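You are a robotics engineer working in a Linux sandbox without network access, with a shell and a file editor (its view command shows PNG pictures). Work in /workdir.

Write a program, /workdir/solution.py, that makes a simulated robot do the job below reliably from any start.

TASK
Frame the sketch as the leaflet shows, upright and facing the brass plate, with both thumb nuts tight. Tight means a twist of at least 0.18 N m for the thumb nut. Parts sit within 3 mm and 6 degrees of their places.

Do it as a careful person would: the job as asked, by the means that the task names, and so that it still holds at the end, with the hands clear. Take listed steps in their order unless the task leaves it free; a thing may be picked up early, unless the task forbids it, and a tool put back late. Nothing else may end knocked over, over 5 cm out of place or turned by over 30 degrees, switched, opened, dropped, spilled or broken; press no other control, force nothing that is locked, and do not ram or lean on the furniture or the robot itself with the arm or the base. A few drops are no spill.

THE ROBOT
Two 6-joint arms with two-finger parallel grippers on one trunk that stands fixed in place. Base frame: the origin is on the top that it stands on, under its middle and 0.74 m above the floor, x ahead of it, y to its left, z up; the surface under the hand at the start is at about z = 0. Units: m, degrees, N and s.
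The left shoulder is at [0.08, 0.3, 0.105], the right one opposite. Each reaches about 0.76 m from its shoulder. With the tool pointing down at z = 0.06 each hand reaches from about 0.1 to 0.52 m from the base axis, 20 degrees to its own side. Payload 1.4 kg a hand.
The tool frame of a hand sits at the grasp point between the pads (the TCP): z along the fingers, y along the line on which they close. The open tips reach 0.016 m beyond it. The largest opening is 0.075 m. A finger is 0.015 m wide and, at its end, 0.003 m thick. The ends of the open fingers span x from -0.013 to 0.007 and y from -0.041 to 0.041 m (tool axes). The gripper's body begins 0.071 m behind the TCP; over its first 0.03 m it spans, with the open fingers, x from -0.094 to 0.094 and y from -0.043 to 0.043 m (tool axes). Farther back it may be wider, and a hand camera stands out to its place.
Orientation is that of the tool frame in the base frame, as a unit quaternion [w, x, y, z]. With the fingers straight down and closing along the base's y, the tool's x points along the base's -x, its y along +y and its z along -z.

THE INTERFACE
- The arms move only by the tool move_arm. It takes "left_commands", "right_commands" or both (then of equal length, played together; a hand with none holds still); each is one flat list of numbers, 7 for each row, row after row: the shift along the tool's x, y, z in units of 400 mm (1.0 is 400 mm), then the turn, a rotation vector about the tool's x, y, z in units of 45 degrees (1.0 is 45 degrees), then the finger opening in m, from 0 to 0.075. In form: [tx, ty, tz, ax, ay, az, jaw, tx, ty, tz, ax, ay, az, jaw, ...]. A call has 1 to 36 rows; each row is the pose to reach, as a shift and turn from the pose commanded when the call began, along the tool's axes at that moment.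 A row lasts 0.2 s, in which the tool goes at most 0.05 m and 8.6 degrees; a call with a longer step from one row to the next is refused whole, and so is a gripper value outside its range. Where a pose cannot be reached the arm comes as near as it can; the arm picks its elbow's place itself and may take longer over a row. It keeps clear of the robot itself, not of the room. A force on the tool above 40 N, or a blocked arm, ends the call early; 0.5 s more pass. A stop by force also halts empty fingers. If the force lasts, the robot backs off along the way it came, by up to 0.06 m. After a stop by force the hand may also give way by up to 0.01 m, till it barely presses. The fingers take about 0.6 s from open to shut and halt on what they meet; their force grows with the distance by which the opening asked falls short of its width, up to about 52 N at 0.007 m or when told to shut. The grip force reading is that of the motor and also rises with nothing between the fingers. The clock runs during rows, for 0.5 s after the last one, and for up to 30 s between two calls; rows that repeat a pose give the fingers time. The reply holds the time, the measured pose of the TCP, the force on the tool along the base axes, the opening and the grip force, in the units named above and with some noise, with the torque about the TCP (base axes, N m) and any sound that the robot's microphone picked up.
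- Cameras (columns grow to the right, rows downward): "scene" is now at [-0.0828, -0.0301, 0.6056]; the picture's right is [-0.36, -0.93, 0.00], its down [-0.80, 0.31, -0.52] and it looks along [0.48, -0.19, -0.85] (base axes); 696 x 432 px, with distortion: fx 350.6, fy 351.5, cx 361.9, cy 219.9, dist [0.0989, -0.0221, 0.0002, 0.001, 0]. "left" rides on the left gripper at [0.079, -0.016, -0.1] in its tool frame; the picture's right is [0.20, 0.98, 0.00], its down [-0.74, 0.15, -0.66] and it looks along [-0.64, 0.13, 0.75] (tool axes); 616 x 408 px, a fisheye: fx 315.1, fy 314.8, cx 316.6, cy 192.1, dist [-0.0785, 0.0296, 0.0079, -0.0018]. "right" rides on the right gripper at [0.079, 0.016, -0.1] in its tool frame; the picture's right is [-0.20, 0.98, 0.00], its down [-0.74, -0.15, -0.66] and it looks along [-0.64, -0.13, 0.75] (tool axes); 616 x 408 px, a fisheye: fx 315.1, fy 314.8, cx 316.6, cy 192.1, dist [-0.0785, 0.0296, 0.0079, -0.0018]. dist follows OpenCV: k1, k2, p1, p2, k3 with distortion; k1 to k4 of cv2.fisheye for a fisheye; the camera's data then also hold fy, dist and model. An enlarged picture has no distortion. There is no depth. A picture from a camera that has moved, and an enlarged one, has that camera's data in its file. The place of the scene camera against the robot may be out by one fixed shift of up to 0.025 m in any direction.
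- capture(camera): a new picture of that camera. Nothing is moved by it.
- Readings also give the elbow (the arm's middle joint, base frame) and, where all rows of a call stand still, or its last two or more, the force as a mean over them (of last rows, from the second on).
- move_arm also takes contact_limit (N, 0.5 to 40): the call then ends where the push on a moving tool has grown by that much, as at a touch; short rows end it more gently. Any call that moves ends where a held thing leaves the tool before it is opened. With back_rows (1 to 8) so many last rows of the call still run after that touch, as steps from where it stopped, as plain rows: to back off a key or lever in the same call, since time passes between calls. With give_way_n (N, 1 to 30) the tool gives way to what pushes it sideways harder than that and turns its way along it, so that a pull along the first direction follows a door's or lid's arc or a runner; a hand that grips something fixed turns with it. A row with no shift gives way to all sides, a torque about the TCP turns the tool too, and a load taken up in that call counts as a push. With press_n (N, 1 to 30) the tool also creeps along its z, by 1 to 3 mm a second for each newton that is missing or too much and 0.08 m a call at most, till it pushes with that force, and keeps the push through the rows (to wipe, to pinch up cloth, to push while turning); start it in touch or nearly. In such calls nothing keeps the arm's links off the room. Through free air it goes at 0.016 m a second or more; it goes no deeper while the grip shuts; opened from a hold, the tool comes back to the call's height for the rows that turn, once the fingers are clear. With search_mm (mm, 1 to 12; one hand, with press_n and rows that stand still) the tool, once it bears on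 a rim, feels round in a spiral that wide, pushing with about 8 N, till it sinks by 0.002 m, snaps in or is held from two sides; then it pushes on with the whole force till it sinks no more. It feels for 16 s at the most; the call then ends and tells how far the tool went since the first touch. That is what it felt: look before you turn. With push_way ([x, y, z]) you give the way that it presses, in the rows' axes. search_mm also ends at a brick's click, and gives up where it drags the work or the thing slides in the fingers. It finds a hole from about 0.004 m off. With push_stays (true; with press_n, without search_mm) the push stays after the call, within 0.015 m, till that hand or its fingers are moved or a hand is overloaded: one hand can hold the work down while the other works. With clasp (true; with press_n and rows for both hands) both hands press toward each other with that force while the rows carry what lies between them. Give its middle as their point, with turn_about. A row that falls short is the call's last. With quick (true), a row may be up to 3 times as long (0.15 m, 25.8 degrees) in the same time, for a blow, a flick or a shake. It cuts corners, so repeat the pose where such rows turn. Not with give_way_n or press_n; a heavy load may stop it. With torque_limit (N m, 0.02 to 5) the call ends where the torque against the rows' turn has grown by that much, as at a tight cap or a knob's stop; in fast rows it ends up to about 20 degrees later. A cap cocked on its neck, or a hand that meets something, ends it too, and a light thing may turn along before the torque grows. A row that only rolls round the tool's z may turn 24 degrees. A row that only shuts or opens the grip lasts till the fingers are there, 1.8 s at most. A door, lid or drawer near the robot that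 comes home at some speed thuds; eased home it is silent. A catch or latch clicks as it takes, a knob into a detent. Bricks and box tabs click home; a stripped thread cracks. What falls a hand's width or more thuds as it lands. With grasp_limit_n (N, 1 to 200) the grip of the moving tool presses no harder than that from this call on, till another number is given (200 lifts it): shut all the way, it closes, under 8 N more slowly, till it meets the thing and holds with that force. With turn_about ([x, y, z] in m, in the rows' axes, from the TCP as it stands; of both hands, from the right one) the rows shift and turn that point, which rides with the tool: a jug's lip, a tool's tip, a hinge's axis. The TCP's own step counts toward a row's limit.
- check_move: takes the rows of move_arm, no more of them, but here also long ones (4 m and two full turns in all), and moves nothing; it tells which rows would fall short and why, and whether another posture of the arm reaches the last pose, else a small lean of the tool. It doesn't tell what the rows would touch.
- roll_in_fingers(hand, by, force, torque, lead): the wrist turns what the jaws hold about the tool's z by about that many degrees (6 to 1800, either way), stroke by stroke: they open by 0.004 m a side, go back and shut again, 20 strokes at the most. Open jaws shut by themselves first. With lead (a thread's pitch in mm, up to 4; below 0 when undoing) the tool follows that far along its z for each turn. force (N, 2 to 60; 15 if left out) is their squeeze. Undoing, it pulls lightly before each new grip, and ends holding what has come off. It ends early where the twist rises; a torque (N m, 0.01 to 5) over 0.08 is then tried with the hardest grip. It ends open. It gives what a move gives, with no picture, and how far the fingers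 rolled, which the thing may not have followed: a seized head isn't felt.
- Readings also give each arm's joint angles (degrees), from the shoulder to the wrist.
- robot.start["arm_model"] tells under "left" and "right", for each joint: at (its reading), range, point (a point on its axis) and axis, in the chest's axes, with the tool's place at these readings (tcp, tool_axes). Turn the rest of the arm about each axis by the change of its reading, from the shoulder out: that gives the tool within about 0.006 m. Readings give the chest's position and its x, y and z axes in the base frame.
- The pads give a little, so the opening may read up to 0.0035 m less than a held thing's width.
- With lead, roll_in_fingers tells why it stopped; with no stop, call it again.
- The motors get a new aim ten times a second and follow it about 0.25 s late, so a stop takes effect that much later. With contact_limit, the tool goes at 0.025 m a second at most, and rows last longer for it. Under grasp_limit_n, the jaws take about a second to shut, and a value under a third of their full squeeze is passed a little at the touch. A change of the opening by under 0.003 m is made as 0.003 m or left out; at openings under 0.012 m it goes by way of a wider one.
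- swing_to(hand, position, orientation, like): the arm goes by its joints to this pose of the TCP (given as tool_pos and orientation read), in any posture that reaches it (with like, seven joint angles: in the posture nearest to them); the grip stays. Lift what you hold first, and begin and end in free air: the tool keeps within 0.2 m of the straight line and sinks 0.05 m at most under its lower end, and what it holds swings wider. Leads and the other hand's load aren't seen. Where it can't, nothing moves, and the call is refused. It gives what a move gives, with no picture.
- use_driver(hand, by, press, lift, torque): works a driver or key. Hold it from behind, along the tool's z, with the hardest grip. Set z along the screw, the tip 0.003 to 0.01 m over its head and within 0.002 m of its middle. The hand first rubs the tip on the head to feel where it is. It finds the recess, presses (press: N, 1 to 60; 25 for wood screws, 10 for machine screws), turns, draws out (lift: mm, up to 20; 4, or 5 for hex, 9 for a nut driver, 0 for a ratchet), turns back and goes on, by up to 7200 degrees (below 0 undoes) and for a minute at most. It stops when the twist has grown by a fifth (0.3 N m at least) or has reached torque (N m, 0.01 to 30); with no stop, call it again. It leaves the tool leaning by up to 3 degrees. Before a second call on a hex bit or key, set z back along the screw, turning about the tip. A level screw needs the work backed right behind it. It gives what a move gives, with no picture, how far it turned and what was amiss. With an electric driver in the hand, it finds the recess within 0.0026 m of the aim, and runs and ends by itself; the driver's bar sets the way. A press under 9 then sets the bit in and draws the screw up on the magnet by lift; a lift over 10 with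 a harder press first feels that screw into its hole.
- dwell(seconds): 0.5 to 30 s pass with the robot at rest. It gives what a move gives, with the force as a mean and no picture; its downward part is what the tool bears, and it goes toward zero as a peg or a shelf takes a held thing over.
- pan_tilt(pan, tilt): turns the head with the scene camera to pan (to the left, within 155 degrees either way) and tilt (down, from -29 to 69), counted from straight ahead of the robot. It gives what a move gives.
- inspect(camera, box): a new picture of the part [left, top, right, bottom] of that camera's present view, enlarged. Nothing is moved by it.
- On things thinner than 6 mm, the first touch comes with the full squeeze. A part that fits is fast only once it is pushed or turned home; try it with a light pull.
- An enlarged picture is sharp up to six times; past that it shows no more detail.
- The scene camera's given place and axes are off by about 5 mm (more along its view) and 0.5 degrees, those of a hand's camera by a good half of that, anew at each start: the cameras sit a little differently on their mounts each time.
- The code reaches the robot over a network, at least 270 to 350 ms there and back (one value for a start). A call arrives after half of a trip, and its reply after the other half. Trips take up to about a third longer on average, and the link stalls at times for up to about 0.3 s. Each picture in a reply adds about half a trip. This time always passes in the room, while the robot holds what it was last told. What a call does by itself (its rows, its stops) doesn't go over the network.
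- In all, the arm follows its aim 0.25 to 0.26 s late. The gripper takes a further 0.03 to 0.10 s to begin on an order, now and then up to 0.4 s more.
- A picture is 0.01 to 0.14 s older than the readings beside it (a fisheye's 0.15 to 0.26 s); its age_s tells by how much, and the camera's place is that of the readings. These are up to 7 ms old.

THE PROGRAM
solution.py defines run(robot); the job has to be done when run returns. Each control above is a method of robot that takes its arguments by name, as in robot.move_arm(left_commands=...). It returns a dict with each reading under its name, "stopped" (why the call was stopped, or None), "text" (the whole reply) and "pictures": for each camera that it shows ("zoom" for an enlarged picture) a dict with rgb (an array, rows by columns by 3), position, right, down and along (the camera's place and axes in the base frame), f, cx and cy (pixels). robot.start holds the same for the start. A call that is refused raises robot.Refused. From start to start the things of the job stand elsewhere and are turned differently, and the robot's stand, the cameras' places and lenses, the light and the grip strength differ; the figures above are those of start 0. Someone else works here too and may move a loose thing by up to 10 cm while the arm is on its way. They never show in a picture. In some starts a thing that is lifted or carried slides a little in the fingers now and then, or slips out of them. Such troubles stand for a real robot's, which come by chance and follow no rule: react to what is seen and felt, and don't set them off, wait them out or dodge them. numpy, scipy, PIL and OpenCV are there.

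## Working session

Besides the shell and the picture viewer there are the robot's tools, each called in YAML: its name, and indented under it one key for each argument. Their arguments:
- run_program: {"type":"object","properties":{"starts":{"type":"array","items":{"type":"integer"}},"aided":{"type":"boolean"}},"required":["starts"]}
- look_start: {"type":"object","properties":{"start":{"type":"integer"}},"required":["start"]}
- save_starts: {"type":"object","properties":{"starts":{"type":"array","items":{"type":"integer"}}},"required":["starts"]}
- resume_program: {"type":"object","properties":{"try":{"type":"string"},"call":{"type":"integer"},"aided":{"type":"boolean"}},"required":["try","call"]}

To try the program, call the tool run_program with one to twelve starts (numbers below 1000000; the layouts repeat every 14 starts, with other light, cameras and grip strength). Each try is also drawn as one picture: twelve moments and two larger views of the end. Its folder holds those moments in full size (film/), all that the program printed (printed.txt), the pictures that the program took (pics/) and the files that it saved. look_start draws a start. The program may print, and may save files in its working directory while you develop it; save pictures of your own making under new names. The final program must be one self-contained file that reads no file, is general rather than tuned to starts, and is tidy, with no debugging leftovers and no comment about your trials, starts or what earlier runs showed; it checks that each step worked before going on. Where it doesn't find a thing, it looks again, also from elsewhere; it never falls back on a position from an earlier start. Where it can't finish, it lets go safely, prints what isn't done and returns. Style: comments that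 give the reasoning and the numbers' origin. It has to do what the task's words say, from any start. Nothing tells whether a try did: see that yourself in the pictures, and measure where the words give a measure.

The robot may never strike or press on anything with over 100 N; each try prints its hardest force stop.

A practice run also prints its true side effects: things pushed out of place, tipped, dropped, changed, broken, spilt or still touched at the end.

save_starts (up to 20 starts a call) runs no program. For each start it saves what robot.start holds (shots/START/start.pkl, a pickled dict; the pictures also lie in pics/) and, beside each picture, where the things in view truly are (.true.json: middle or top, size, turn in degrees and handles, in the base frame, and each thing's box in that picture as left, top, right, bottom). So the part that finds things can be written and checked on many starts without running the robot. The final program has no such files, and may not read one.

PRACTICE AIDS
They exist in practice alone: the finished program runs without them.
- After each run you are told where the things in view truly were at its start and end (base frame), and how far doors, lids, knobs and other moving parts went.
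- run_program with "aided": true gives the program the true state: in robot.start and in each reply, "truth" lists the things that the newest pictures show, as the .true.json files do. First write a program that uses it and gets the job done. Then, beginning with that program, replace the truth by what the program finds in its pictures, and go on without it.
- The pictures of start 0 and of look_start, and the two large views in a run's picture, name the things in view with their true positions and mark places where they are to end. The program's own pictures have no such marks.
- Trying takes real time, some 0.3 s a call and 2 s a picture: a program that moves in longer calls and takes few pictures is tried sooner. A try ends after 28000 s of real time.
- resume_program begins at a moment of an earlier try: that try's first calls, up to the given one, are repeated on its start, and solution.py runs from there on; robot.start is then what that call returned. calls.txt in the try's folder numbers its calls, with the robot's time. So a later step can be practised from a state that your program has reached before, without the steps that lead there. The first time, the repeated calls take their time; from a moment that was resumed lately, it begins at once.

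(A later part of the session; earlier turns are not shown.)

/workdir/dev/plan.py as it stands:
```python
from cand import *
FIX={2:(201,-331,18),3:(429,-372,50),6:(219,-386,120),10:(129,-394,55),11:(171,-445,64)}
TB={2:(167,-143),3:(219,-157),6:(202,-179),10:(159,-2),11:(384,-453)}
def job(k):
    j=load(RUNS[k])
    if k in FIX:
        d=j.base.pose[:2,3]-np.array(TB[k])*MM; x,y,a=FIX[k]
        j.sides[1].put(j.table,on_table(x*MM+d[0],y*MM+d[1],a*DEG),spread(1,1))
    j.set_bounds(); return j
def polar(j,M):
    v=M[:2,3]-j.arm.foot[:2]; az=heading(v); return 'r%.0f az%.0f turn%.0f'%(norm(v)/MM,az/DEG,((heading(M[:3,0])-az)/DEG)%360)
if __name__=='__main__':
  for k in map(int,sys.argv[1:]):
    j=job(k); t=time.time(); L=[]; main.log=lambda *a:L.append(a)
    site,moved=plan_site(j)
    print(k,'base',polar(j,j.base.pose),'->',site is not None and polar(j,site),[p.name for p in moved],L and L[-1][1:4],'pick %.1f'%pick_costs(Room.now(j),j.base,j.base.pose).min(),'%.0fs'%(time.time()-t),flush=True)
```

```bash
cd /workdir && cat src/90_job* && cat dev/dry.py && cat dev/sab.py
```

```text
# ---------------------------------------------------------------- the leaflet's steps

LEAD, NUT_OPENING = 1 * MM, 38 * MM
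FREE_TURNS = 5.75   # a nut runs down 6 mm of thread before it bears on the rail
BEARING = 0.15      # N m as read; a nut that runs free shows under 0.1
TIGHT = 0.29        # N m as read; up to 0.1 of that is the wrist's own friction, which leaves the 0.18 asked for


class Framer(Handler):
    def lower(self, seat, height, **options):
        self.arm.straight(self.tool_for(self.base.pose @ shift(z=height) @ seat), **options)
        log("lowered to", height / MM, fmt(inv(shift(z=height) @ seat) @ self.arm.load.seen_from(self.base)))

    def bring(self, part, seats, rise):
        """Takes the part to above one of the seats, and returns which."""
        arm, goals = self.arm, self.base.pose @ np.array(seats)
        if arm.load is part:
            best = range_left(arm.tool.readings_for(self.tool_for(shift(z=rise) @ goals))).argmax()
        else:
            best = norm((goals - self.fetch(part, goals, rise)).reshape(-1, 16)).argmin()
        self.target = part, seats[best]
        self.go(self.readings_for(self.tool_for(shift(z=rise + 8 * MM) @ goals[best])))
        return seats[best]

    def enter(self, level, feet, tolerance, depth, *targets, tilt=0.0):
        """Gets the held part's feet, its holes or corners, onto the rods or into the grooves.
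        level() is its pose as they just arrive there. Tilted, it enters with one foot after the other."""
        arm, part = self.arm, self.arm.load
        feet = np.array(sorted(feet, key=lambda foot: norm(apply(level(), foot) - arm.foot)))
        # Its first foot keeps 0.7 mm inward, which leaves the second one room when the tilt is gone.
        way = np.sign(feet[0, 0]) * (tilt > 0)
        tilted = pose(p=feet[0] - way * 0.7 * MM * EX) @ spin(1, way * tilt) @ pose(p=-feet[0])

        def offsets():
            return apply(inv(level()) @ part.pose, feet) - feet

        def touching(foot):
            row = np.r_[EZ, np.cross(foot, EZ)][None] / (0.5 * MM)
            rim = inv(level()) @ self.base.pose
            return lambda M: (apply(rim @ M, [foot])[:, 2] / (0.5 * MM), row)

        self.make_sure(self.base, self.head)
        self.watch(*targets)
        for aside in np.array([(0, 0, 0), (0, 0, 0), EY, -EY, EX, -EX]) * tolerance * 2 * MM:
            self.aim(lambda: level() @ shift(*aside) @ tilted, feet[0], np.array(tolerance) * MM, *targets)
            log("before", offsets().ravel() / MM)
            arm.dip(apply(part.pose, feet), offsets()[:, 2] + depth)
            log("dipped", offsets().ravel() / MM, fmt(inv(level()) @ part.pose))
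            self.watch(*targets)
            log("  seen", offsets().ravel() / MM, fmt(inv(level()) @ part.pose))
            if (offsets()[:, 2] < -depth / 2).all() and (norm(offsets()[:, :2]) < 3 * MM).all():
                return
            # A foot that rests on the rim tells its height, and so its distance from the head's camera.
            heights = abs(offsets()[:, 2])
            if heights.min() < depth / 2:
                arm.tool.unsettle()
                self.belief.update(part, self.base, touching(feet[heights.argmin()]))
                log("  touch", offsets().ravel() / MM)
            arm.straight(self.tool_for(shift(z=HOVER + 2 * MM) @ level() @ tilted))
        raise Trouble(f"the {part.name} doesn't go in")

    def over_rods(self, seat):
        return lambda: self.base.pose @ shift(z=ROD_TOP - seat[2, 3]) @ seat

    def over_grooves(self, seat):
        """The sides have some play, so a sheet goes by their grooves rather than by the base."""
        def level():
            ends = [apply(side.seen_from(self.base), (-5 * MM, seat[1, 3] * side.local[0, 0], 102 * MM))
                    for side in self.sides]
            left, right = sorted(ends, key=lambda end: end[0])
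            return self.base.pose @ shift(*(left + right)[:2] / 2, SIDE_TOP) @ spin(2, heading(right - left))
        return level

    def sits(self, part, seat):
        """Looks with both cameras whether the part is in its seat."""
        part.put(self.base, seat, spread((0.7, 0.7, 1.5), (0.4, 0.4, 1.5)))
        seen = [self.look(camera, part, self.base) for camera in (self.arm.camera, self.head)]
        log("seated", seen, fmt(inv(seat) @ part.seen_from(self.base)))
        off = unstep(inv(seat) @ part.seen_from(self.base))
        off[2] = max(off[2], 0)   # it can't be too deep
        return True in seen and (abs(off) < spread(2.5, 4)).all()

    def press_home(self, seat):
        """Lowers the held part until it rests. Its play on the rod, 0.7 degrees, lets it catch on a rim;
        then it is wiggled in, pressed lightly enough to slide."""
        arm, part, height = self.arm, self.arm.load, 0
        for tilt in np.array([0, 1, 1.5, 2, 2.5]) * DEG:
            if tilt:
                hand = self.tool_for(self.base.pose @ shift(z=height - 1.5 * MM) @ seat)
                angles = np.linspace(0, 4 * np.pi, 36)
                tilts = spin(2, angles) @ spin(0, tilt * np.sin(angles / 4) ** 2) @ spin(2, -angles)
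                arm.play(arm.tool.readings_for(pose(p=hand[:3, 3]) @ tilts @ pose(hand[:3, :3])))
                self.base.slide(0.5, 0.3)
            self.lower(seat, -2 * MM, mm_a_row=3)
            self.watch(self.base)
            log("pressed", fmt(inv(seat) @ part.seen_from(self.base)))
            height = (inv(seat) @ part.seen_from(self.base))[2, 3]
            if height < 2.2 * MM:
                return
        raise Trouble(f"the {part.name} doesn't go home")

    def leave(self, seat, width=None):
        """Lets the held part go. If it doesn't sit then, it is taken out again."""
        part = self.arm.load
        left_at = part.seen_from(self.base)
        self.let_go(self.base, width)
        if self.sits(part, seat) or self.view_from_above(part) and self.sits(part, seat):
            return
        part.put(self.base, left_at, spread(3, 4))
        self.take(part, Carry(0, np.eye(4), self.grip, seat), width)
        raise Trouble(f"the {part.name} didn't sit right")

    def mounted(self, parts, end=0):
        """Those of the parts that are in the frame, at that end of the base."""
        return [part for part in parts if part.found and part.parent is self.base and part.local[0, 3] * end >= 0]

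    def place_base(self):
        """Puts the base where the arm reaches every seat well."""
        for part in self.loose:
            self.next_of([part])   # without all of them, there is no point in beginning
        base = self.base
        site, blockers = plan_site(self)
        if site is None:
            raise Trouble("there is no good place to build the frame")
        for part in blockers:
            self.put_aside(part, base.shape, [site])
        if np.allclose(site, base.pose, atol=2 * MM):
            return
        haul = plan_haul(self, site, self.picks(base))
        if haul is None:
            return self.set_down(self.fetch(base, [site], base.lift))
        carry, way, blockers = haul
        for side in blockers:
            self.put_aside(side, base.shape, way)
        self.move(base, carry)

    def fit_side(self, end):
        if self.mounted(self.sides, end):
            return
        seat = self.bring(self.next_of(self.sides), [SIDE_SEATS[end]], SIDE_RISE)
        self.enter(self.over_rods(seat), [HOLE_X * EX], (0.8, 0.8, 2), 8 * MM, self.base)
        for height in (0.07, 0.015):
            self.lower(seat, height)
            self.check_hold()
        self.press_home(seat)
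        self.leave(seat)

    def fit_sheet(self, sheet, seat):
        if self.mounted([sheet]):
            return
        self.bring(self.next_of([sheet]), [seat], SHEET_RISE)
        self.enter(self.over_grooves(seat), np.outer((-70 * MM, 70 * MM), EX), (0.8, 0.4, 2), 9 * MM,
                   *self.sides, self.base, tilt=3.5 * DEG)
        self.lower(seat, 0.06)
        self.check_hold()
        # Only the fingers' thin ends fit between two sheets, and there is no room to open them far.
        self.lower(seat, 5 * MM)
        self.leave(seat, 7 * MM)

    def fit_rail(self):
        if self.mounted([self.rail]):
            return
        seat = self.bring(self.next_of([self.rail]), [RAIL_SEAT @ twin for twin in self.rail.shape.twins], RAIL_RISE)
        self.enter(self.over_rods(seat), np.outer((-ROD_X, ROD_X), EX), (0.8, 0.7, 2), 8 * MM,
                   self.base, *self.sides, tilt=2 * DEG)
        self.press_home(seat)
        self.leave(seat)

    def start_nut(self, end):
        """The nut slides 6 mm down the rod before its thread takes."""
        if self.mounted(self.nuts, end):
            return
        nut = self.next_of(self.nuts)
        seat = self.bring(nut, [NUT_SEATS[end] @ twin for twin in nut.shape.twins], NUT_RISE)
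        self.enter(self.over_rods(seat), [np.zeros(3)], (0.6, 0.6, 2), 6 * MM, self.base, self.rail)
        self.let_go(self.base)
        nut.put(self.base, shift(z=6 * MM) @ NUT_SEATS[end], spread((0.4, 0.4, 1.5), (0.5, 0.5, 0)))
        nut.turns = 0.0
        self.make_sure(nut)
        log("nut on", fmt(nut.seen_from(self.base)))

    def hands_on(self, nut, angles, above=2 * MM):
        """The tool's poses on a nut that is on its rod, turned to these headings. The pads creep down
        by up to 2 mm under a push, and fingertips that rubbed on the rail would feel like a tight nut."""
        (x, _, z), base = nut.seen_from(self.base)[:3, 3], self.base.pose
        return base @ shift(np.sign(x) * ROD_X, 0, z + above) @ spin(2, angles - heading(base[:3, 0])) @ NUT_GRIPS[0].pose

    def longest_stroke(self, nut):
        """Its first and last angle, clockwise from above."""
        arm = self.arm
        angles = heading(nut.pose[:3, 3] - arm.foot) + np.arange(85, -86, -5) * DEG
        q = arm.tool.readings_for(self.hands_on(nut, angles))
        gaps = Room.now(self, without=[nut, self.rail, self.base]).clearance(q, NUT_OPENING)
        fine = (range_left(q) > 2 * DEG) & (gaps > 4 * MM)
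        strokes = [list(group) for ok, group in itertools.groupby(range(len(q)), fine.__getitem__) if ok]
        stroke = max(strokes, key=len, default=[])
        if len(stroke) < 8:
            raise Trouble("there is no room to turn the thumb nut")
        log("stroke", 5 * len(stroke) - 5)
        return angles[stroke[0]], angles[stroke[-1]]

    def turn_about(self, nut, start, stop, push=0.0, **options):
        """Turns the hand about the rod, and pushes down on it with so many newtons. Returns the twist."""
        arm = self.arm
        angles = np.linspace(start, stop, int(abs(stop - start) / (7 * DEG)) + 2)[1:]
        path = arm.tool.readings_for(self.hands_on(nut, angles))
        arm.follow(path - push * arm.point_slopes(nut.pose[:3, 3])[2] / STIFFNESS, **options)
        log("  turned", round((start - stop) / DEG), round(nut.turns, 2), arm.reply["right_torque"], arm.reply["right_contact_force"], arm.width)
        return arm.reply["right_torque"][2]

    def tighten_nut(self, end):
        """Turns the nut stroke by stroke about its rod, and feels for the twist."""
        self.start_nut(end)   # in case it has come off
        arm, base, nut, self.target = self.arm, self.base, self.mounted(self.nuts, end)[0], None
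        first, last = self.longest_stroke(nut)
        arm.jaw, angle, twists, stood = NUT_OPENING, (first + last) / 2, [0.0], base.pose
        self.go(self.readings_for(self.hands_on(nut, angle, 0.025)))
        self.make_sure(nut)
        arm.straight(self.hands_on(nut, angle))

        def tight():
            """A reading is off by up to 0.04 N m, so one alone has to show that much more."""
            return sum(twists[-2:]) > 2 * TIGHT or twists[-1] > TIGHT + 0.04

        def in_vain():
            """Once the nut bears on the rail, the twist grows by 0.1 N m with each step, unless something turns along."""
            turned_along = abs(heading((inv(stood) @ base.pose)[:3, 0])) > 6 * DEG
            return turned_along or sum(twist > BEARING for twist in twists) > 6 or len(twists) > 150

        while not tight() and not in_vain():
            self.turn_about(nut, angle, first)
            base.slide(0.3, 0.2)
            nut.loosen(spread((0, 0, 0.3), 0))
            self.look(arm.camera, nut, self.rail)
            log("nut", fmt(nut.seen_from(base)), fmt(inv(self.hands_on(nut, first)) @ arm.tool.pose))
            arm.set_jaw(0)
            if abs(arm.width - 0.0245) > 3 * MM:
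                raise Trouble("the fingers missed the thumb nut")
            angle = first if self.setbacks else np.clip(first - 2 * np.pi * (FREE_TURNS - nut.turns), last, first)
            if angle < first:
                self.turn_about(nut, first, angle, 1, torque_limit=0.2)
            while angle > last + 4 * DEG and not tight() and not in_vain():   # the rest goes in short steps
                start, angle = angle, max(angle - 10 * DEG, last)
                # The push keeps the frame from turning along on the table: 10 N hold 0.25 N m, and 18 N hold 0.36.
                twists.append(self.turn_about(nut, start, angle, 18 + self.setbacks if twists[-1] > BEARING else 10))
                if twists[-1] > BEARING:
                    base.loosen(spread((0.7, 0.7, 0), (0, 0, 4)), shift(end * ROD_X))
                    self.look(self.head, base, self.rail)
            self.turn_about(nut, angle, angle)
            nut.turns += (first - angle) / (2 * np.pi)
            nut.local = shift(z=-LEAD * (first - angle) / (2 * np.pi)) @ nut.local
            arm.set_jaw(NUT_OPENING)
        arm.rise(0.03)
        base.slide(1.5, 1.5)
        self.make_sure(base, self.head)
        if not tight():
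            raise Trouble("the thumb nut doesn't get tight")
        if not self.sits(nut, NUT_SEATS[end]) and nut.turns < FREE_TURNS - 2:
            raise Unfinished("a thumb nut is tight before it is down")

    # -- setbacks

    def back_off(self):
        """Lifts the hand clear. A part that has left it is in its seat, or else has to be searched for."""
        arm, part = self.arm, self.arm.load
        if part is self.base and arm.width > 1 * MM:
            return self.lay_down()
        if part is not None and arm.width > 1 * MM:
            frame = self.base.corners() if self.base.found else part.corners() + 1
            height = ROD_TOP + 0.012 if cdist(part.corners()[:, :2], frame[:, :2]).min() < 0.08 else part.lift
            return arm.rise(max(height - part.corners()[:, 2].min(), 1 * MM))
        part, seat = self.target or (None, None)
        if part is not None and self.base.found and norm((inv(seat) @ part.seen_from(self.base))[:2, 3]) < 0.01:
            part.put(self.base, seat)
        for other in self.parts():
            if other.parent is arm.tool:
                other.parent = None
        arm.load = None
        arm.set_jaw(max(arm.jaw, arm.width + 5 * MM))
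        arm.rise(0.06)
        if part is not None and self.mounted([part]) and not self.sits(part, shift(z=6 * MM * (part in self.nuts)) @ seat):
            part.parent = None
        self.find_sheets()

    def free_hand(self, sheets_too):
        part = self.arm.load
        if part is not None and (sheets_too or part not in self.sheets):
            self.take_stock()
            self.check_hold()
            self.return_sheet() if part in self.sheets else self.put_back()
        if self.arm.hand == "left":
            self.change_arms()

    def return_sheet(self):
        sheet = self.arm.load
        slot = self.slot_of(sheet) @ spin(0, 2 * DEG)
        self.go(self.readings_for(self.tool_for(self.rack.pose @ shift(z=0.03) @ slot)))
        self.enter(lambda: self.rack.pose @ shift(z=19 * MM) @ slot, np.outer((-70 * MM, 70 * MM), EX), (0.8, 0.4, 2),
                   12 * MM, self.rack, tilt=2 * DEG)
        self.let_go(self.rack)
        self.expect_in_rack(sheet)

    def attempt(self, step, *arguments):
        for self.setbacks in range(8):
            try:
                if self.setbacks:
                    self.back_off()
                self.target = None
                self.free_hand(sheets_too=self.setbacks == 3)
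                self.take_stock()
                if self.arm.load is None:
                    self.tidy_up()
                return step(*arguments)
            except Trouble as trouble:
                print(f"{trouble}; trying again")
                log("TROUBLE", trouble)
        raise Unfinished("too many setbacks")

    def lay_down(self):
        """For a part whose hold is in doubt: lowers it until it touches something, and lets it go there."""
        arm, part = self.arm, self.arm.load
        drop = max(part.corners()[:, 2].min(), 0) + 3 * MM
        path = arm.tool.readings_for(np.array([shift(z=-z) @ arm.tool.pose for z in np.linspace(0, drop, 20)]))
        with contextlib.suppress(Stopped):
            arm.follow(path, contact_limit=20)   # above what the joints' friction shows
        self.let_go(self.table)
        part.parent = None

    def withdraw(self):
        """Ends with empty hands, well above everything."""
        for self.setbacks in range(5):
            try:
                if self.arm.load is not None and self.setbacks > 2:
                    self.lay_down()
                elif self.arm.load is not None or self.setbacks:
                    self.back_off()
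                self.free_hand(sheets_too=True)
                return self.go(self.lookout(0))
            except Trouble as trouble:
                print(trouble)

    def begin(self):
        """The first picture gives the table's colour. Then the hand goes up, before anything is known."""
        self.snap(self.head)
        self.arm.glide(self.arm.q - np.array([0, 30, 0, 0, 0, 0]) * DEG)
        self.attempt(self.set_bounds)

    def steps(self):
        """In the leaflet's order. The base's end -1 is the far one, which is easier done first."""
        return [("base", self.place_base), ("first side", self.fit_side, -1), ("second side", self.fit_side, 1),
                *[(sheet.name, self.fit_sheet, sheet, seat) for sheet, seat in zip(self.sheets, SHEET_SEATS)],
                ("top rail", self.fit_rail),
                ("first thumb nut", self.start_nut, -1), ("tightening it", self.tighten_nut, -1),
                ("second thumb nut", self.start_nut, 1), ("tightening it", self.tighten_nut, 1)]


def run(robot):
    framer = Framer(robot)
    steps = framer.steps()
    try:
        framer.begin()
        while steps:
            framer.attempt(*steps[0][1:])
            steps.pop(0)
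    except (Trouble, Unfinished) as reason:
        print(f"Stopped: {reason}. Not done:", ", ".join(name for name, *_ in steps))
    framer.withdraw()
"""dry run of the whole plan: ideal arm, no pictures"""
from plan import *
class F: w=0.0245; turned=0; rows=0; gap=1; out=[]; j=None
def play(s,path,**o):
    path=np.array(path); F.rows+=len(path)
    if len(path)>1 and range_left(path).min()<-2*DEG: F.out.append('RANGE%.0f'%(range_left(path).min()/DEG))
    if s.jaw==0 and s.load is None: F.turned+=abs(path[-1][5]-s.q[5])
    s.tool.q=path[-1].copy(); s.aim=s.q+s.trim-s.give(s.q); s.width=max(s.jaw,F.w if s.jaw==0 else 0)
    s.reply=dict(right_torque=[0,0,0.3 if F.turned>38 else 0],right_grasp_force=0,right_contact_force=0)
Arm.play=play; Arm.settle=lambda s,q,joints=6:play(s,[q]*36)
Arm.would_reach=lambda s,poses,jaw:Room(F.j,{},-0.004).clearance(s.tool.readings_for(np.array(poses)),jaw,table=1).min()>0
def look(s,cam,part,*o):
    n=len(s.in_view(cam,part))
    if part is s.arm.load: F.vis[cam.name]=min(F.vis.get(cam.name,1e9),n)
    return True if n>=25 else None
Scene.confirm=lambda *a:True
Scene.look=look; Handler.take_stock=lambda s:None
_take=Handler.take
def take(s,part,carry):
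    F.w=carry.grip.width; F.out.append('take %s c%.1f l%.0f'%(part.name,carry.cost,np.arctan2(carry.grip.pose[0,2],-carry.grip.pose[2,2])/DEG)); _take(s,part,carry)
Handler.take=take
_sd=Handler.set_down
def sd(s,goal): F.out.append('down '+polar(s,goal)+' up%.0f'%goal[2,2]); _sd(s,goal)
Handler.set_down=sd
def lg(*a):
    if a[0]=='stroke': F.out.append('stroke %.0f'%a[1]); F.turned=0; F.w=.0245
    if a[0]=='TROUBLE': F.out.append('TROUBLE '+str(a[1]))
main.log=lg; main.print=lambda *a:None
def run(j,k):
    F.j=j; F.rows=0; t=time.time(); res=[]
    for name,*st in j.steps():
        F.out=[]; F.vis={}
        try: j.attempt(*st)
        except Unfinished as e: res.append('[%s: %s !!!%s]'%(name,', '.join(F.out[:6]),e)); break
        res.append('[%s%s]'%(', '.join(F.out).replace('take ','').replace('thumb ','').replace('top ',''),' v%d'%F.vis['scene'] if F.vis.get('scene',999)<60 else ''))
    print(k,' '.join(res),'rows',F.rows,'%.0fs'%(time.time()-t),flush=True)
if __name__=='__main__':
  for k in map(int,sys.argv[1:]):
    try: run(job(k),k)
    except Exception: print(k,F.out,traceback.format_exc()[-700:])
"""dev only: drops carried parts on purpose, to exercise the recovery"""
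from harness import *
import resource
class S: rng=None; done=set(); step=None; names=(); p=1.0; lo=.15; j=None
_play=Arm.play; _glide=Arm.glide; _att=Framer.attempt
def attempt(s,step,*a): S.step=(step.__name__,str([getattr(x,'name',x) for x in a[:1]])); S.j=s; return _att(s,step,*a)
def glide(s,*stops):
    far=norm(forward(s.hand,stops[-1])[:3,3]-forward(s.hand,s.q)[:3,3])>0.03
    key=(S.step,s.load and s.load.name)
    if not(s.load is not None and s.load.name in S.names and far and key not in S.done and S.rng.random()<S.p): return _glide(s,*stops)
    S.done.add(key)
    def play(path):
        del s.play
        n=max(int(S.rng.uniform(S.lo,.9)*len(path)),1); s.play(path[:n]); log('SABOTAGE',s.load.name,fmt(s.load.pose))
        s.jaw=s.width+.008; s.play([path[n-1]]*4); s.jaw=0
        try: s.play([path[n-1]]*6)
        except Stopped: pass
        if s.width>1*MM and s.load.heavy: return s.play(path[n-1:])
        raise Stopped('sabotage')
    s.play=play; _glide(s,*stops)
Arm.glide=glide; Framer.attempt=attempt
def sabotage(robot,names,p=1.0,lo=.15,**k):
    S.rng=np.random.default_rng(int(robot.start['pictures'][next(iter(robot.start['pictures']))]['rgb'].sum()) if robot.start.get('pictures') else int(time.time()*1e3)%100000); S.names=names; S.p=p; S.lo=lo
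    drive(robot,**k); log('RSS',resource.getrusage(resource.RUSAGE_SELF).ru_maxrss//1024)
```

```bash
cd /workdir && cat src/00_head* src/50_arm* src/60_scene*
```

```text
"""Frames the sketch as the leaflet shows: both sides onto the base's rods with their grooves inward, the sketch,
the mount and the pane into the grooves from back to front, then the top rail and the two thumb nuts.

The parts are found by their colours and measured by laying their edges on enlarged pictures. The right arm does
the work, and the left one only brings it what lies beyond its reach. Each part is measured in the fingers and
again in its seat; after a setback the hand backs off, looks anew and repeats the step.
"""

import contextlib
import functools
import itertools
from dataclasses import dataclass

import cv2
import numpy as np
from scipy.ndimage import gaussian_filter1d
from scipy.optimize import linprog
from scipy.spatial.distance import cdist
from scipy.spatial.transform import Rotation
# ---------------------------------------------------------------- the arm
# Its bulk is a set of balls (x, y, z, radius), fitted to its outline in pictures.

def finger_balls():
    """One finger, a flat triangle that thickens toward the palm, with its pad at y = 0."""
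    balls = []
    for z, x0, x1, thick in ((14, -6, 6, 4), (9, -10, 7, 4.5), (3, -14, 7, 6), (-4, -20, 8, 7.5), (-13, -30, 9, 10),
                             (-24, -42, 9, 14), (-37, -60, 10, 19), (-50, -80, 11, 24), (-64, -94, 11, 28)):
        r = thick / 2
        balls += [(x, r, z, r) for x in np.linspace(x0 + r, x1 - r, int((x1 - x0) / (1.7 * r)) + 1)]
    return np.array(balls) * MM


FINGER = finger_balls()
PALM = np.array([(x, y, -82, 21) for x in (-74, -53, -32, -11) for y in (-24, 0, 24)]
                + [(-44, 0, z, 32) for z in (-115, -145, -175)] + [(-78, 0, -102, 22)]) * MM
CAMERA = np.array([(88, 17, -112, 18)] + [(x, 8 + x / 10, -119, 9) for x in (0, 16, 32, 48, 64)]) * MM
LIMBS = [np.array(balls) * MM for balls in (
    [(0, 0, -75, 55), (20, 0, -10, 60)],
    [(0, 0, 264, 60), (0, 0, 215, 56)] + [(0, 0, z, 42) for z in (165, 125, 85, 45)],
    [(-55, 0, 40, 56)] + [(-60, 0, z, 40) for z in (90, 130, 170, 210)] + [(-60, 0, 245, 48)],
    [(0, 0, 40, 42), (-45, 0, 74, 40), (-72, 0, 74, 42)])]
POLE = np.array([(0, 0, 0, 62)] + [(-0.28 * z, 0, z, 30) for z in range(50, 450, 35)]) * MM   # it carries the head

# A slowly moving joint trails its command by this much, and by 0.14 degrees more for each N m that it bears.
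FRICTION = np.array([0.45, 0.17, 0.15, 0.75, 0.8, 0.68]) * DEG
STIFFNESS = np.array([80, 80, 80, 10, 10, 10])   # N m a radian, from the sag under a known weight
OPEN = 0.075


class Trouble(Exception):
    """A step went wrong, but may be tried again."""


class Stopped(Trouble):
    """The robot ended a move early."""


class FellShort(Stopped):
    """A row was out of reach."""


class Camera(Node):
    def __init__(self, name, data, parent, local, sigmas):
        super().__init__(parent.belief, parent, local, sigmas)
        self.name, self.lens, self.table_colour = name, Lens(data), None


class Arm:
    def __init__(self, robot, belief, hand):
        self.robot, self.hand = robot, hand
        self.tool = Tool(belief, hand)
        self.note(robot.start)
        self.aim = self.q             # the joint angles last commanded
        self.lost = False             # a stop has made them uncertain
        self.trim = np.zeros(6)       # what a command needs on top to end where it says
        self.jaw = min(self.width, OPEN)
        self.load = None
        data = robot.start["pictures"][hand]
        mounting = inv(forward(hand, self.q)) @ given_pose(data)
        self.camera = Camera(hand, data, self.tool, mounting, spread((2.5, 2.5, 5), 0.35))

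    @property
    def q(self):
        return self.tool.q

    def note(self, reply):
        j = np.array(reply[self.hand + "_joint angles"])
        mirror = -1 if self.hand == "left" else 1
        q = np.array([mirror * j[0], j[1], j[3], j[4], mirror * (j[5] - 90), mirror * j[6]]) * DEG
        # The angles are rounded more coarsely than the TCP's place, so the latter corrects them.
        frames = link_frames(self.hand, q)
        slopes = (adjoint(shift(*-frames[6, :3, 3])) @ joint_twists(frames))[:3]
        miss = reply[self.hand + "_tool_pos"] - frames[6, :3, 3]
        self.tool.read(q + slopes.T @ np.linalg.solve(slopes @ slopes.T + 0.01 * np.eye(3), miss))
        self.width, self.reply = reply[self.hand + "_width"], reply

    def hand_balls(self, width):
        """Fingers first, in the tool's axes."""
        finger, mirror = FINGER + np.multiply.outer(width, [(0, 0.5, 0, 0)]), (1, -1, 1, 1)
        rest = np.vstack([PALM, CAMERA * (mirror if self.hand == "left" else 1)])
        return np.concatenate([finger, finger * mirror, np.broadcast_to(rest, finger.shape[:-2] + rest.shape)], -2)

    def balls(self, q, width):
        """The hand's balls, then the limbs' from the wrist back to the foot. The width may be one for each posture."""
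        frames = self.tool.frames(q)
        groups = [(6, self.hand_balls(width))] + list(enumerate(LIMBS))[::-1]
        centres = np.concatenate([apply(frames[..., link, :, :], balls[..., :3]) for link, balls in groups], -2)
        return centres, np.concatenate([self.hand_balls(0), *LIMBS[::-1]])[:, 3]

    @property
    def foot(self):
        return self.tool.frames(self.q)[0, :3, 3]

    def give(self, q):
        """How far the soft joints yield to the weight in the hand."""
        if self.load is None:
            return 0 * q
        frames = link_frames(self.hand, q)
        middle = apply(frames[..., 6, :, :] @ self.load.local, [self.load.shape.middle])
        torque = np.cross(middle - frames[..., :6, :3, 3], -9.81 * self.load.mass * EZ)
        return (torque * joint_axes(frames)).sum(-1) / STIFFNESS

    def would_reach(self, poses, jaw):
        stops = np.vstack([self.aim, self.tool.readings_for(np.array(poses))])
        path = np.vstack([np.linspace(a, b, 13)[1:] for a, b in zip(stops, stops[1:])])
        moves = np.array([unstep(M) for M in inv(forward(self.hand, self.aim)) @ forward(self.hand, path)])
        for before, turn in zip(moves[:, 3:], moves[1:, 3:]):
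            if norm(turn - before) > np.pi:   # it has wrapped round at a half turn
                turn *= 1 - 2 * np.pi / norm(turn)
        rows = np.c_[moves[:, :3] / 0.4, moves[:, 3:] / (45 * DEG), np.full(len(moves), jaw)]
        try:
            return "fall short" not in self.robot.check_move(**{self.hand + "_commands": rows.ravel().tolist()})["text"]
        except self.robot.Refused:
            return False

    def play(self, path, **options):
        """Commands one row for each set of joint angles."""
        path = np.array(path)
        # A command beyond a joint's end would be changed by the robot, and the rows would then count from elsewhere.
        stops = np.vstack([self.aim, np.clip(path + self.trim - self.give(path), Q_LOW + 0.5 * DEG, Q_HIGH - 0.5 * DEG)])
        poses = forward(self.hand, stops)
        moves = np.array([unstep(M) for M in inv(poses[:-1]) @ poses[1:]])
        counts = np.maximum(norm(moves[:, :3]) / 0.047, norm(moves[:, 3:]) / (8.2 * DEG)).astype(int) + 1   # a row's limits
        path = np.vstack([np.linspace(a, b, n + 1)[1:] for a, b, n in zip(stops, stops[1:], counts)])
        while len(path):
            moves = np.array([unstep(M) for M in inv(forward(self.hand, self.aim)) @ forward(self.hand, path[:36])])
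            # A rotation vector wraps round at a half turn, so a call ends well before that.
            moves = moves[np.maximum.accumulate(norm(moves[:, 3:])) < 120 * DEG]
            rows = np.c_[moves[:, :3] / 0.4, moves[:, 3:] / (45 * DEG), np.full(len(moves), self.jaw)]
            try:
                reply = self.robot.move_arm(**{self.hand + "_commands": rows.ravel().tolist()}, **options)
            except self.robot.Refused as refusal:
                raise Trouble(f"a move was refused ({refusal})")
            self.note(reply)
            self.aim, path = path[len(moves) - 1], path[len(moves):]
            if reply["stopped"]:
                self.lose_aim()
                raise Stopped(reply["stopped"])
            if "out of reach" in reply["text"]:
                self.lose_aim()
                # The command now lies at a joint's end, though friction holds the joint short of it.
                self.aim = np.select([self.aim < Q_LOW + 3 * DEG, self.aim > Q_HIGH - 3 * DEG], [Q_LOW, Q_HIGH], self.aim)
                raise FellShort("the arm fell short")

    def lose_aim(self):
        """After a stop the robot has set a command of its own. The motors' effort tells how far off that lies."""
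        frames = link_frames(self.hand, self.q)
        effort = np.r_[self.reply[self.hand + "_contact_force"], self.reply[self.hand + "_torque"]]
        self.aim = self.q - effort @ adjoint(shift(*-frames[6, :3, 3])) @ joint_twists(frames) / STIFFNESS
        self.lost = True

    def find_aim(self):
        """In free air, the arm settles where the command truly is."""
        for _ in range(2 * self.lost):
            goal = np.clip(self.wanted, Q_LOW + 4 * DEG, Q_HIGH - 4 * DEG)
            self.rock(goal)
            self.aim = self.aim + self.q - goal
        self.lost = False

    @property
    def wanted(self):
        """The readings that the present command stands for."""
        return self.aim - self.trim + self.give(self.aim)

    def levelled(self, q, held):
        """These postures, changed so that the base in the hand doesn't tilt sideways.
        From about 6 degrees on, it would swing round the rod that it hangs by."""
        hands = self.tool.frames(q)[:, 6]
        loads = hands @ held
        hands[:, :3, :3] = (loads @ spin(0, -np.arctan2(loads[:, 2, 1], loads[:, 2, 2])) @ inv(held))[:, :3, :3]
        return self.tool.readings_for(hands)

    def glide(self, *stops):
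        """Through these joint angles in free air, easing in and out at each."""
        heavy = self.load is not None and self.load.heavy
        path, pace = [self.wanted], 1.0 if self.load is None else 0.4 if heavy else 0.7
        for stop in stops:
            start = path[-1]
            poses = forward(self.hand, np.linspace(start, stop, 9))
            moves = np.array([unstep(M) for M in inv(poses[:-1]) @ poses[1:]])
            # At the eased move's fastest, a row goes 40 mm or turns 7 degrees.
            rows = 8 * np.pi / 2 * max(norm(moves[:, :3]).max() / 0.04, norm(moves[:, 3:]).max() / (7 * DEG))
            fractions = (1 - np.cos(np.linspace(0, np.pi, int(rows / pace) + 3)[1:])) / 2
            path += list(start + np.outer(fractions, stop - start))
        path = np.array(path[1:] + path[-1:])
        self.play(self.levelled(path, self.load.seen_from(self.tool)) if heavy else path)

    def friction(self, q):
        return FRICTION + 0.14 * DEG * abs(gravity_load(link_frames(self.hand, q)) + self.give(q) * STIFFNESS)

    def follow(self, path, **options):
        """Keeps close to a path of readings, each joint commanded ahead by its friction."""
        travel = np.gradient(np.vstack([self.q, path]), axis=0)[1:] * len(path)
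        led = path + self.friction(path) * np.clip(travel / (0.4 * DEG), -1, 1)
        self.play([*led, *[led[-1]] * 4, path[-1]], **options)

    def straight(self, M, mm_a_row=6):
        """Takes the true tool along a straight line to the pose M."""
        move = unstep(inv(self.tool.pose) @ M)
        rows = int(max(norm(move[:3]) / (mm_a_row * MM), norm(move[3:]) / (mm_a_row * 0.5 * DEG))) + 2
        path = self.tool.readings_for(between(self.tool.pose, M, np.arange(1, rows + 1) / rows))
        if range_left(path).min() < -1.5 * DEG:
            raise Trouble("a straight move is out of reach")
        self.follow(np.clip(path, Q_LOW, Q_HIGH))

    def rock(self, q, rocked=True):
        """Friction would leave each joint up to a degree short. Rocking them about the goal, less and less,
        leaves about a tenth."""
        if abs(q - self.wanted).max() > 1.5 * DEG:
            self.glide(q)
        swings = np.convolve(np.repeat([1.5, -1.4, 1.3, -1.2, 1.1, -1, 0.9, -0.8, 0.7, -0.6, 0.5, 0], 3), [0.5, 0.5])[:36]
        self.play(q + np.outer(swings, np.maximum(self.friction(q) * (1.1, 0.8, 1.15, 1, 1.1, 1.3), 0.5 * DEG) * rocked))

    def settle(self, q, joints=6):
        """Rocks the first so many joints to these readings. What they still miss is put down to the trim."""
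        rocked = np.arange(6) < joints
        self.rock(q, rocked)
        miss = (q - self.q) * rocked
        self.trim = np.clip(self.trim + np.where(abs(miss) > 0.25 * DEG, 0.85, 0.4) * miss, -2.5 * DEG, 2.5 * DEG)

    def point_slopes(self, point):
        """How each joint moves a point that rides with the tool: 3x6."""
        return (adjoint(shift(*-point)) @ joint_twists(self.tool.frames(self.q)))[:3]

    def dip(self, points, depths):
        """Lowers each point by at least its depth, by the shoulder alone. At the shoulder's height
        that is straight down, and friction, which holds the other joints, can't lead it astray."""
        turn = max(-depth / self.point_slopes(point)[2, 1] for point, depth in zip(points, depths))
        self.follow(self.q + np.outer(np.linspace(0, turn, 7)[1:], np.eye(6)[1]))

    def rise(self, height):
        """Straight up by that much, or as far as the joints allow."""
        path = self.tool.readings_for(np.array([shift(z=z) @ self.tool.pose for z in np.linspace(0, height, 10)[1:]]))
        path = path[np.minimum.accumulate(range_left(path)) > min(range_left(self.q) - 1.5 * DEG, 0)]
        if len(path):
            with contextlib.suppress(FellShort):
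                self.follow(np.clip(path, Q_LOW, Q_HIGH))

    def set_jaw(self, width):
        self.jaw = min(width, OPEN)
        self.play([self.wanted] * 4)
# ---------------------------------------------------------------- looking at the table

class Scene:
    """The robot, the parts, and the ways to find and measure them."""

    def __init__(self, robot):
        self.robot = robot
        belief = self.belief = Belief()
        self.table = Node(belief)
        self.arm, self.idle_arm = Arm(robot, belief, "right"), Arm(robot, belief, "left")
        data = robot.start["pictures"]["scene"]
        self.head = Camera("scene", data, self.table, given_pose(data), spread((12, 12, 16), 0.6))
        self.base = Part(belief, "base", base_shape(), BASE_GRIPS, lift=0.05, mass=0.5)
        self.rack = Part(belief, "rack", rack_shape())
        self.rail = Part(belief, "top rail", rail_shape(), RAIL_GRIPS)
        self.sides = [Part(belief, "side", side_shape(), SIDE_GRIPS, lift=0.045) for _ in range(2)]
        self.nuts = [Part(belief, "thumb nut", nut_shape(), NUT_GRIPS) for _ in range(2)]
        self.sketch = Part(belief, "sketch", sheet_shape(None), sheet_grips(96, 82), lift=0.028)
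        self.mount = Part(belief, "mount", sheet_shape(None, window=True), sheet_grips(96), lift=0.028)
        self.pane = Part(belief, "pane", sheet_shape(None), sheet_grips(96), lift=0.028)
        self.sheets = [self.sketch, self.mount, self.pane]
        self.loose = [self.base, self.rack, self.rail, *self.sides, *self.nuts]
        self.grip = None                     # on the part in the hand
        self.target = None                   # the part that is on its way into the frame, and its seat
        self.retreat = None                  # the frame's site, while it has made way for a part, and that part
        self.setbacks = 0                    # in the step at hand
        self.bounds = np.array([0.44, 0.17])   # the x and y up to which the table holds nothing but the parts

    def parts(self):
        return [part for part in self.loose + self.sheets if part.found]

    def stance(self, part):
        """The pose that the closing fingers give the part. A sheet has 3 degrees of play either way in its slot:
        cocked any more, it would take the rack along. A little forward spares the wrist."""
        if part.parent is not self.rack:
            return part.pose
        return part.pose @ spin(0, 1.5 * DEG - unstep(part.seen_from(self.rack))[3])

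    def supports(self, part):
        """The low things that the part could fall onto."""
        return [other for other in (self.base, self.rack, self.rail, *self.nuts)
                if other is not part and other.parent is self.table and other.pose[2, 2] > 0.9]

    def floor(self, points, part):
        """The height of what the part would come to lie on at these points."""
        height = np.zeros(points.shape[:-1])
        for other in self.supports(part):
            inside = (abs(apply(inv(other.pose), points)[..., :2]) < other.shape.size[:2] / 2).all(-1)
            height = np.maximum(height, inside * other.shape.size[2])
        return height

    def bedded(self, part, M):
        """The ways in which the part would lie on or lean against what is under the pose M on the table.
        Its underside takes the lowest plane above those things; near an edge it may tip either way."""
        skin = apply(M, part.shape.skin)
        foot = skin[skin[:, 2] < 2 * MM]
        middle, heights, planes = foot.mean(0), self.floor(foot, part), []
        for centre in 0.2 * np.r_[np.zeros((1, 3)), foot[[0, -1]] - middle] if heights.any() else ():
            plane = linprog(centre + EZ, middle - foot - EZ, -heights, bounds=(-0.8, 0.8)).x
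            if all(norm(plane - other) > 0.1 for other in planes):
                planes.append(plane)
        return [pose(p=middle + z * EZ) @ spin(0, np.arctan(y)) @ spin(1, -np.arctan(x)) @ pose(p=-middle) @ M
                for x, y, z in planes]

    def perched(self, part):
        """Whether it has fallen onto another part."""
        flat = (apply(part.pose, part.shape.corners())[:, 2] < 4 * MM).sum() >= 4
        return part.parent is self.table and not flat and self.floor(apply(part.pose, part.shape.skin), part).any()

    # -- pictures

    def robot_balls(self):
        balls = [np.c_[arm.balls(arm.q, arm.width)] for arm in (self.arm, self.idle_arm)]
        return np.vstack(balls + [POLE])

    def balls_before(self, camera):
        """The robot's balls in the camera's axes, without those of the camera's own housing."""
        balls = self.robot_balls()
        balls[:, :3] = apply(inv(camera.pose), balls[:, :3])
        return balls[norm(balls[:, :3]) > balls[:, 3] + 0.02]

    def cover(self, camera, part):
        """A test for what the robot and the other parts hide from the camera. The pane hides nothing."""
        balls = self.balls_before(camera) + (0, 0, 0, 1 * MM)
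        others = [(camera.seen_from(other), other.shape.boxes) for other in self.parts()
                  if other not in (part, self.pane)]

        def hidden(points):
            covered = behind_balls(points, np.zeros(3), balls)
            for M, boxes in others:
                covered |= behind_boxes(apply(M, points), M[:3, 3], boxes)
            return covered
        return hidden

    def snap(self, camera):
        picture = Picture(self.robot.capture(camera=camera.name)["pictures"][camera.name], camera)
        if camera.table_colour is None:
            # Most of what lies ahead of the robot is bare table.
            spots = np.mgrid[0.05:0.4:0.01, -0.55:0.15:0.01, 0:1].reshape(3, -1).T
            M = inv(camera.pose)
            spots = spots[picture.shows(M, spots) & ~behind_balls(apply(M, spots), np.zeros(3), self.balls_before(camera))]
            u, v = picture.pixels(M, spots).astype(int).T
            camera.table_colour = np.median(picture.log[v, u], 0)
        return picture

    def zoom(self, camera, points, border=6):
        """An enlarged picture of these points of the room, or None if they aren't in view."""
        if camera.table_colour is None:
            self.snap(camera)
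        M, lens = inv(camera.pose), camera.lens
        points = points[lens.shows(M, points, border=0)]
        if len(points) == 0:
            return None
        uv = lens.pixels(M, points)
        middle, half = (uv.min(0) + uv.max(0)) / 2, np.maximum(np.ptp(uv, axis=0) / 2 + border, 30)
        box = np.r_[np.maximum(middle - half, 0), np.minimum(middle + half, lens.size)]
        return Picture(self.robot.inspect(camera=camera.name, box=box.astype(int).tolist())["pictures"]["zoom"], camera)

    def in_view(self, camera, part):
        """The part's edges that the camera should see, as points of the room, one a millimetre."""
        M = part.seen_from(camera)
        points = part.shape.edges_from(inv(M)[:3, 3])[:, :3]
        points = points[camera.lens.shows(M, points)]
        covered = behind_boxes(points, inv(M)[:3, 3], part.shape.boxes) | self.cover(camera, part)(apply(M, points))
        return apply(part.pose, points[~covered])

    def well_in_view(self, camera, part, share):
        """That share of its edges is in view, or half a metre of them: the frame hides much of the base."""
        whole = len(Match.all_in_view(part.shape, part.seen_from(camera)))
        return len(self.in_view(camera, part)) > min(share * whole, 500)

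    # -- measuring

    def measure(self, picture, part):
        """Takes the part's fit into the belief. True: it is there. False: it isn't. None: can't tell."""
        camera = picture.camera
        hidden, M, doubt = self.cover(camera, part), part.seen_from(camera), part.doubt(camera)
        match = best_match(picture, part.shape, M, doubt, hidden)
        if match is None:
            return None
        if match.quality < 0.7 and len(match.points) > 50:
            # A far better fit a little way off shows that the belief was too sure of itself.
            wider = best_match(picture, part.shape, M, doubt + np.diag(spread(2, 0.8) ** 2), hidden)
            if wider and wider.quality > max(match.quality + 0.15, 0.7):
                match = wider
                self.arm.tool.unsettle()
                part.slide(1, 0.7)
        if not match.convinces(hidden):
            return False
        # A short piece of edge fits in many places, so it counts only if it fits very well.
        if match.quality > 0.5 + 8 / len(match.points):
            self.belief.update(part, camera, match.misfit)
        return True

    def look(self, camera, part, *others):
        """An enlarged picture of the part, in which the others are measured too."""
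        points = self.in_view(camera, part)
        if len(points) < 25:
            return None
        doubt = np.sqrt(np.linalg.eigvalsh(part.doubt(camera)[:3, :3]).max())
        border = 6 + 2.5 * doubt * camera.lens.data["f"] / norm(points - camera.pose[:3, 3]).mean()
        picture = self.zoom(camera, points, border)
        for other in others:
            self.measure(picture, other)
        return self.measure(picture, part)

    # -- finding

    def overview(self, camera):
        """Known parts in the picture set the camera right."""
        picture = self.snap(camera)
        for part in (self.base, self.rack, self.rail):
            if part.parent is self.table and len(self.in_view(camera, part)) > 300:
                self.measure(picture, part)
        return Overview(picture, self.arm.q, self.balls_before(camera))

    def viewpoint(self, picture):
        """Where that picture was taken from, by what is known now."""
        camera = picture.camera
        if camera is self.head:
            return camera.pose
        return self.arm.tool.frames(picture.q)[6] @ camera.seen_from(self.arm.tool)

    def candidates(self, part, pictures):
        """Poses on the table at which the part would cover pixels of its colour in all pictures."""
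        cell, views = 4 * MM, []
        xs, ys = np.arange(-0.1, 0.56, cell), np.arange(-0.66, 0.3, cell)
        # The leaflet's drawings and the other work on the table have the parts' colours too.
        unlikely = np.add.outer(3 * np.maximum(xs - 0.44, 0), 2 * np.maximum(ys - 0.15, 0) + 3 * np.maximum(-0.56 - ys, 0))
        for picture in pictures:
            M, free = inv(self.viewpoint(picture)), picture.free.copy()
            for other in self.parts():
                # A dropped part shows against the base, but for its brass plate.
                for lo, hi in [BRASS_PLATE, *other.shape.hull[1:]] if other is self.base else other.shape.hull:
                    corners = apply(other.pose, box_corners(lo - 2 * MM, hi + 2 * MM))
                    if apply(M, corners)[:, 2].min() > 0.02:
                        cv2.fillConvexPoly(free, cv2.convexHull(picture.pixels(M, corners).astype(np.int32)), 0)
            views.append((picture, M, free))
        found = []
        for toppled, rests in enumerate(part.shape.rests):
            length, width, height = np.ptp(apply(rests[0], part.shape.corners()), axis=0)
            seen, coloured = np.zeros((2, len(xs), len(ys)))
            for z in height * np.array([0.15, 0.5, 0.85]):
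                grid = np.stack(np.meshgrid(xs, ys, z, indexing="ij"), -1)[:, :, 0]
                grid[..., 2] += self.floor(grid, part)
                for picture, M, free in views:
                    uv = picture.pixels(M, grid)
                    weight = picture.shows(M, grid) * picture.lookup(free, uv) / 3
                    seen += weight
                    coloured += weight * picture.lookup(picture.colours[part.shape.colour], uv)
            reach = np.arange(-34, 35) * cell
            scores, yaws = [], np.arange(0, 180, 6 if length > 0.05 else 45) * DEG

            def share(area):
                area = area / area.sum()
                return cv2.filter2D(coloured, -1, area) / (cv2.filter2D(seen, -1, area) + 0.5)

            for yaw in yaws:
                along = np.add.outer(reach * np.cos(yaw), reach * np.sin(yaw))
                across = np.add.outer(-reach * np.sin(yaw), reach * np.cos(yaw))
                outside = np.maximum(abs(along) - length / 2, abs(across) - width / 2)
                # Only the rim counts, since sheets may hide the middle; a floor or a door goes on beyond it.
                scores.append(share(abs(outside + 0.007) < 0.007) - 0.6 * share(abs(outside - 0.014) < 0.008))
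            score, turn = np.max(scores, 0) - unlikely - 0.1 * toppled, np.argmax(scores, 0)
            for _ in range(4):
                i, j = np.unravel_index(score.argmax(), score.shape)
                found.append((score[i, j], on_table(xs[i], ys[j], yaws[turn[i, j]]), rests))
                score[np.hypot.outer(xs - xs[i], ys - ys[j]) < max(0.03, 0.4 * length)] = 0
        return [f for f in sorted(found, key=lambda f: -f[0]) if f[0] > 0.15]

    def confirm(self, part, spot, rests, camera):
        """Fits the part to an enlarged picture of a candidate, in each way that it could lie there."""
        shape = part.shape
        small = shape.size[0] < 0.05
        slim = np.ptp(apply(rests[0], shape.corners()), axis=0)[0] < 0.05   # its outline doesn't tell its turn

        def suppose(M, raised):
            part.put(self.table, M)
            part.slide(6, 8 if slim else 4)
            part.loosen(raised * spread((0, 0, 2), (4, 4, 0)), pose(M[:3, :3].T, shape.middle))

        def ways(M):
            return [*((raised, True) for raised in self.bedded(part, M)), (M, False)]

        suppose(*ways(spot @ rests[0])[0])
        if self.well_in_view(camera, part, 0.6):
            picture, hidden, tried = self.zoom(camera, part.corners(), 16), self.cover(camera, part), []
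            for rest in rests:
                period = 360 / shape.turn_symmetry if abs(rest[2, 2]) > 0.5 else 360
                for way in itertools.chain(*(ways(spot @ spin(2, turn * DEG) @ rest)
                                             for turn in np.arange(0, period, 20 if slim else 180))):
                    suppose(*way)
                    match = best_match(picture, shape, part.seen_from(camera), part.doubt(camera), hidden)
                    # A nut's knurl and gleams offer edges everywhere.
                    merit = match.explained(0.55 if small else 0.4) * (1 + match.marks_seen()) if match else -np.inf
                    tried.append((merit, match, way))
            _, match, way = max(tried, key=lambda entry: entry[0])
            # The leaflet has drawings that fit a small part's edges, but not its colour all over.
            if match and match.quality > 0.6 and match.convinces(hidden) and match.colour_share(hidden) > 0.7 * small:
                suppose(*way)
                self.belief.update(part, camera, match.misfit)
                return True
        return False
```

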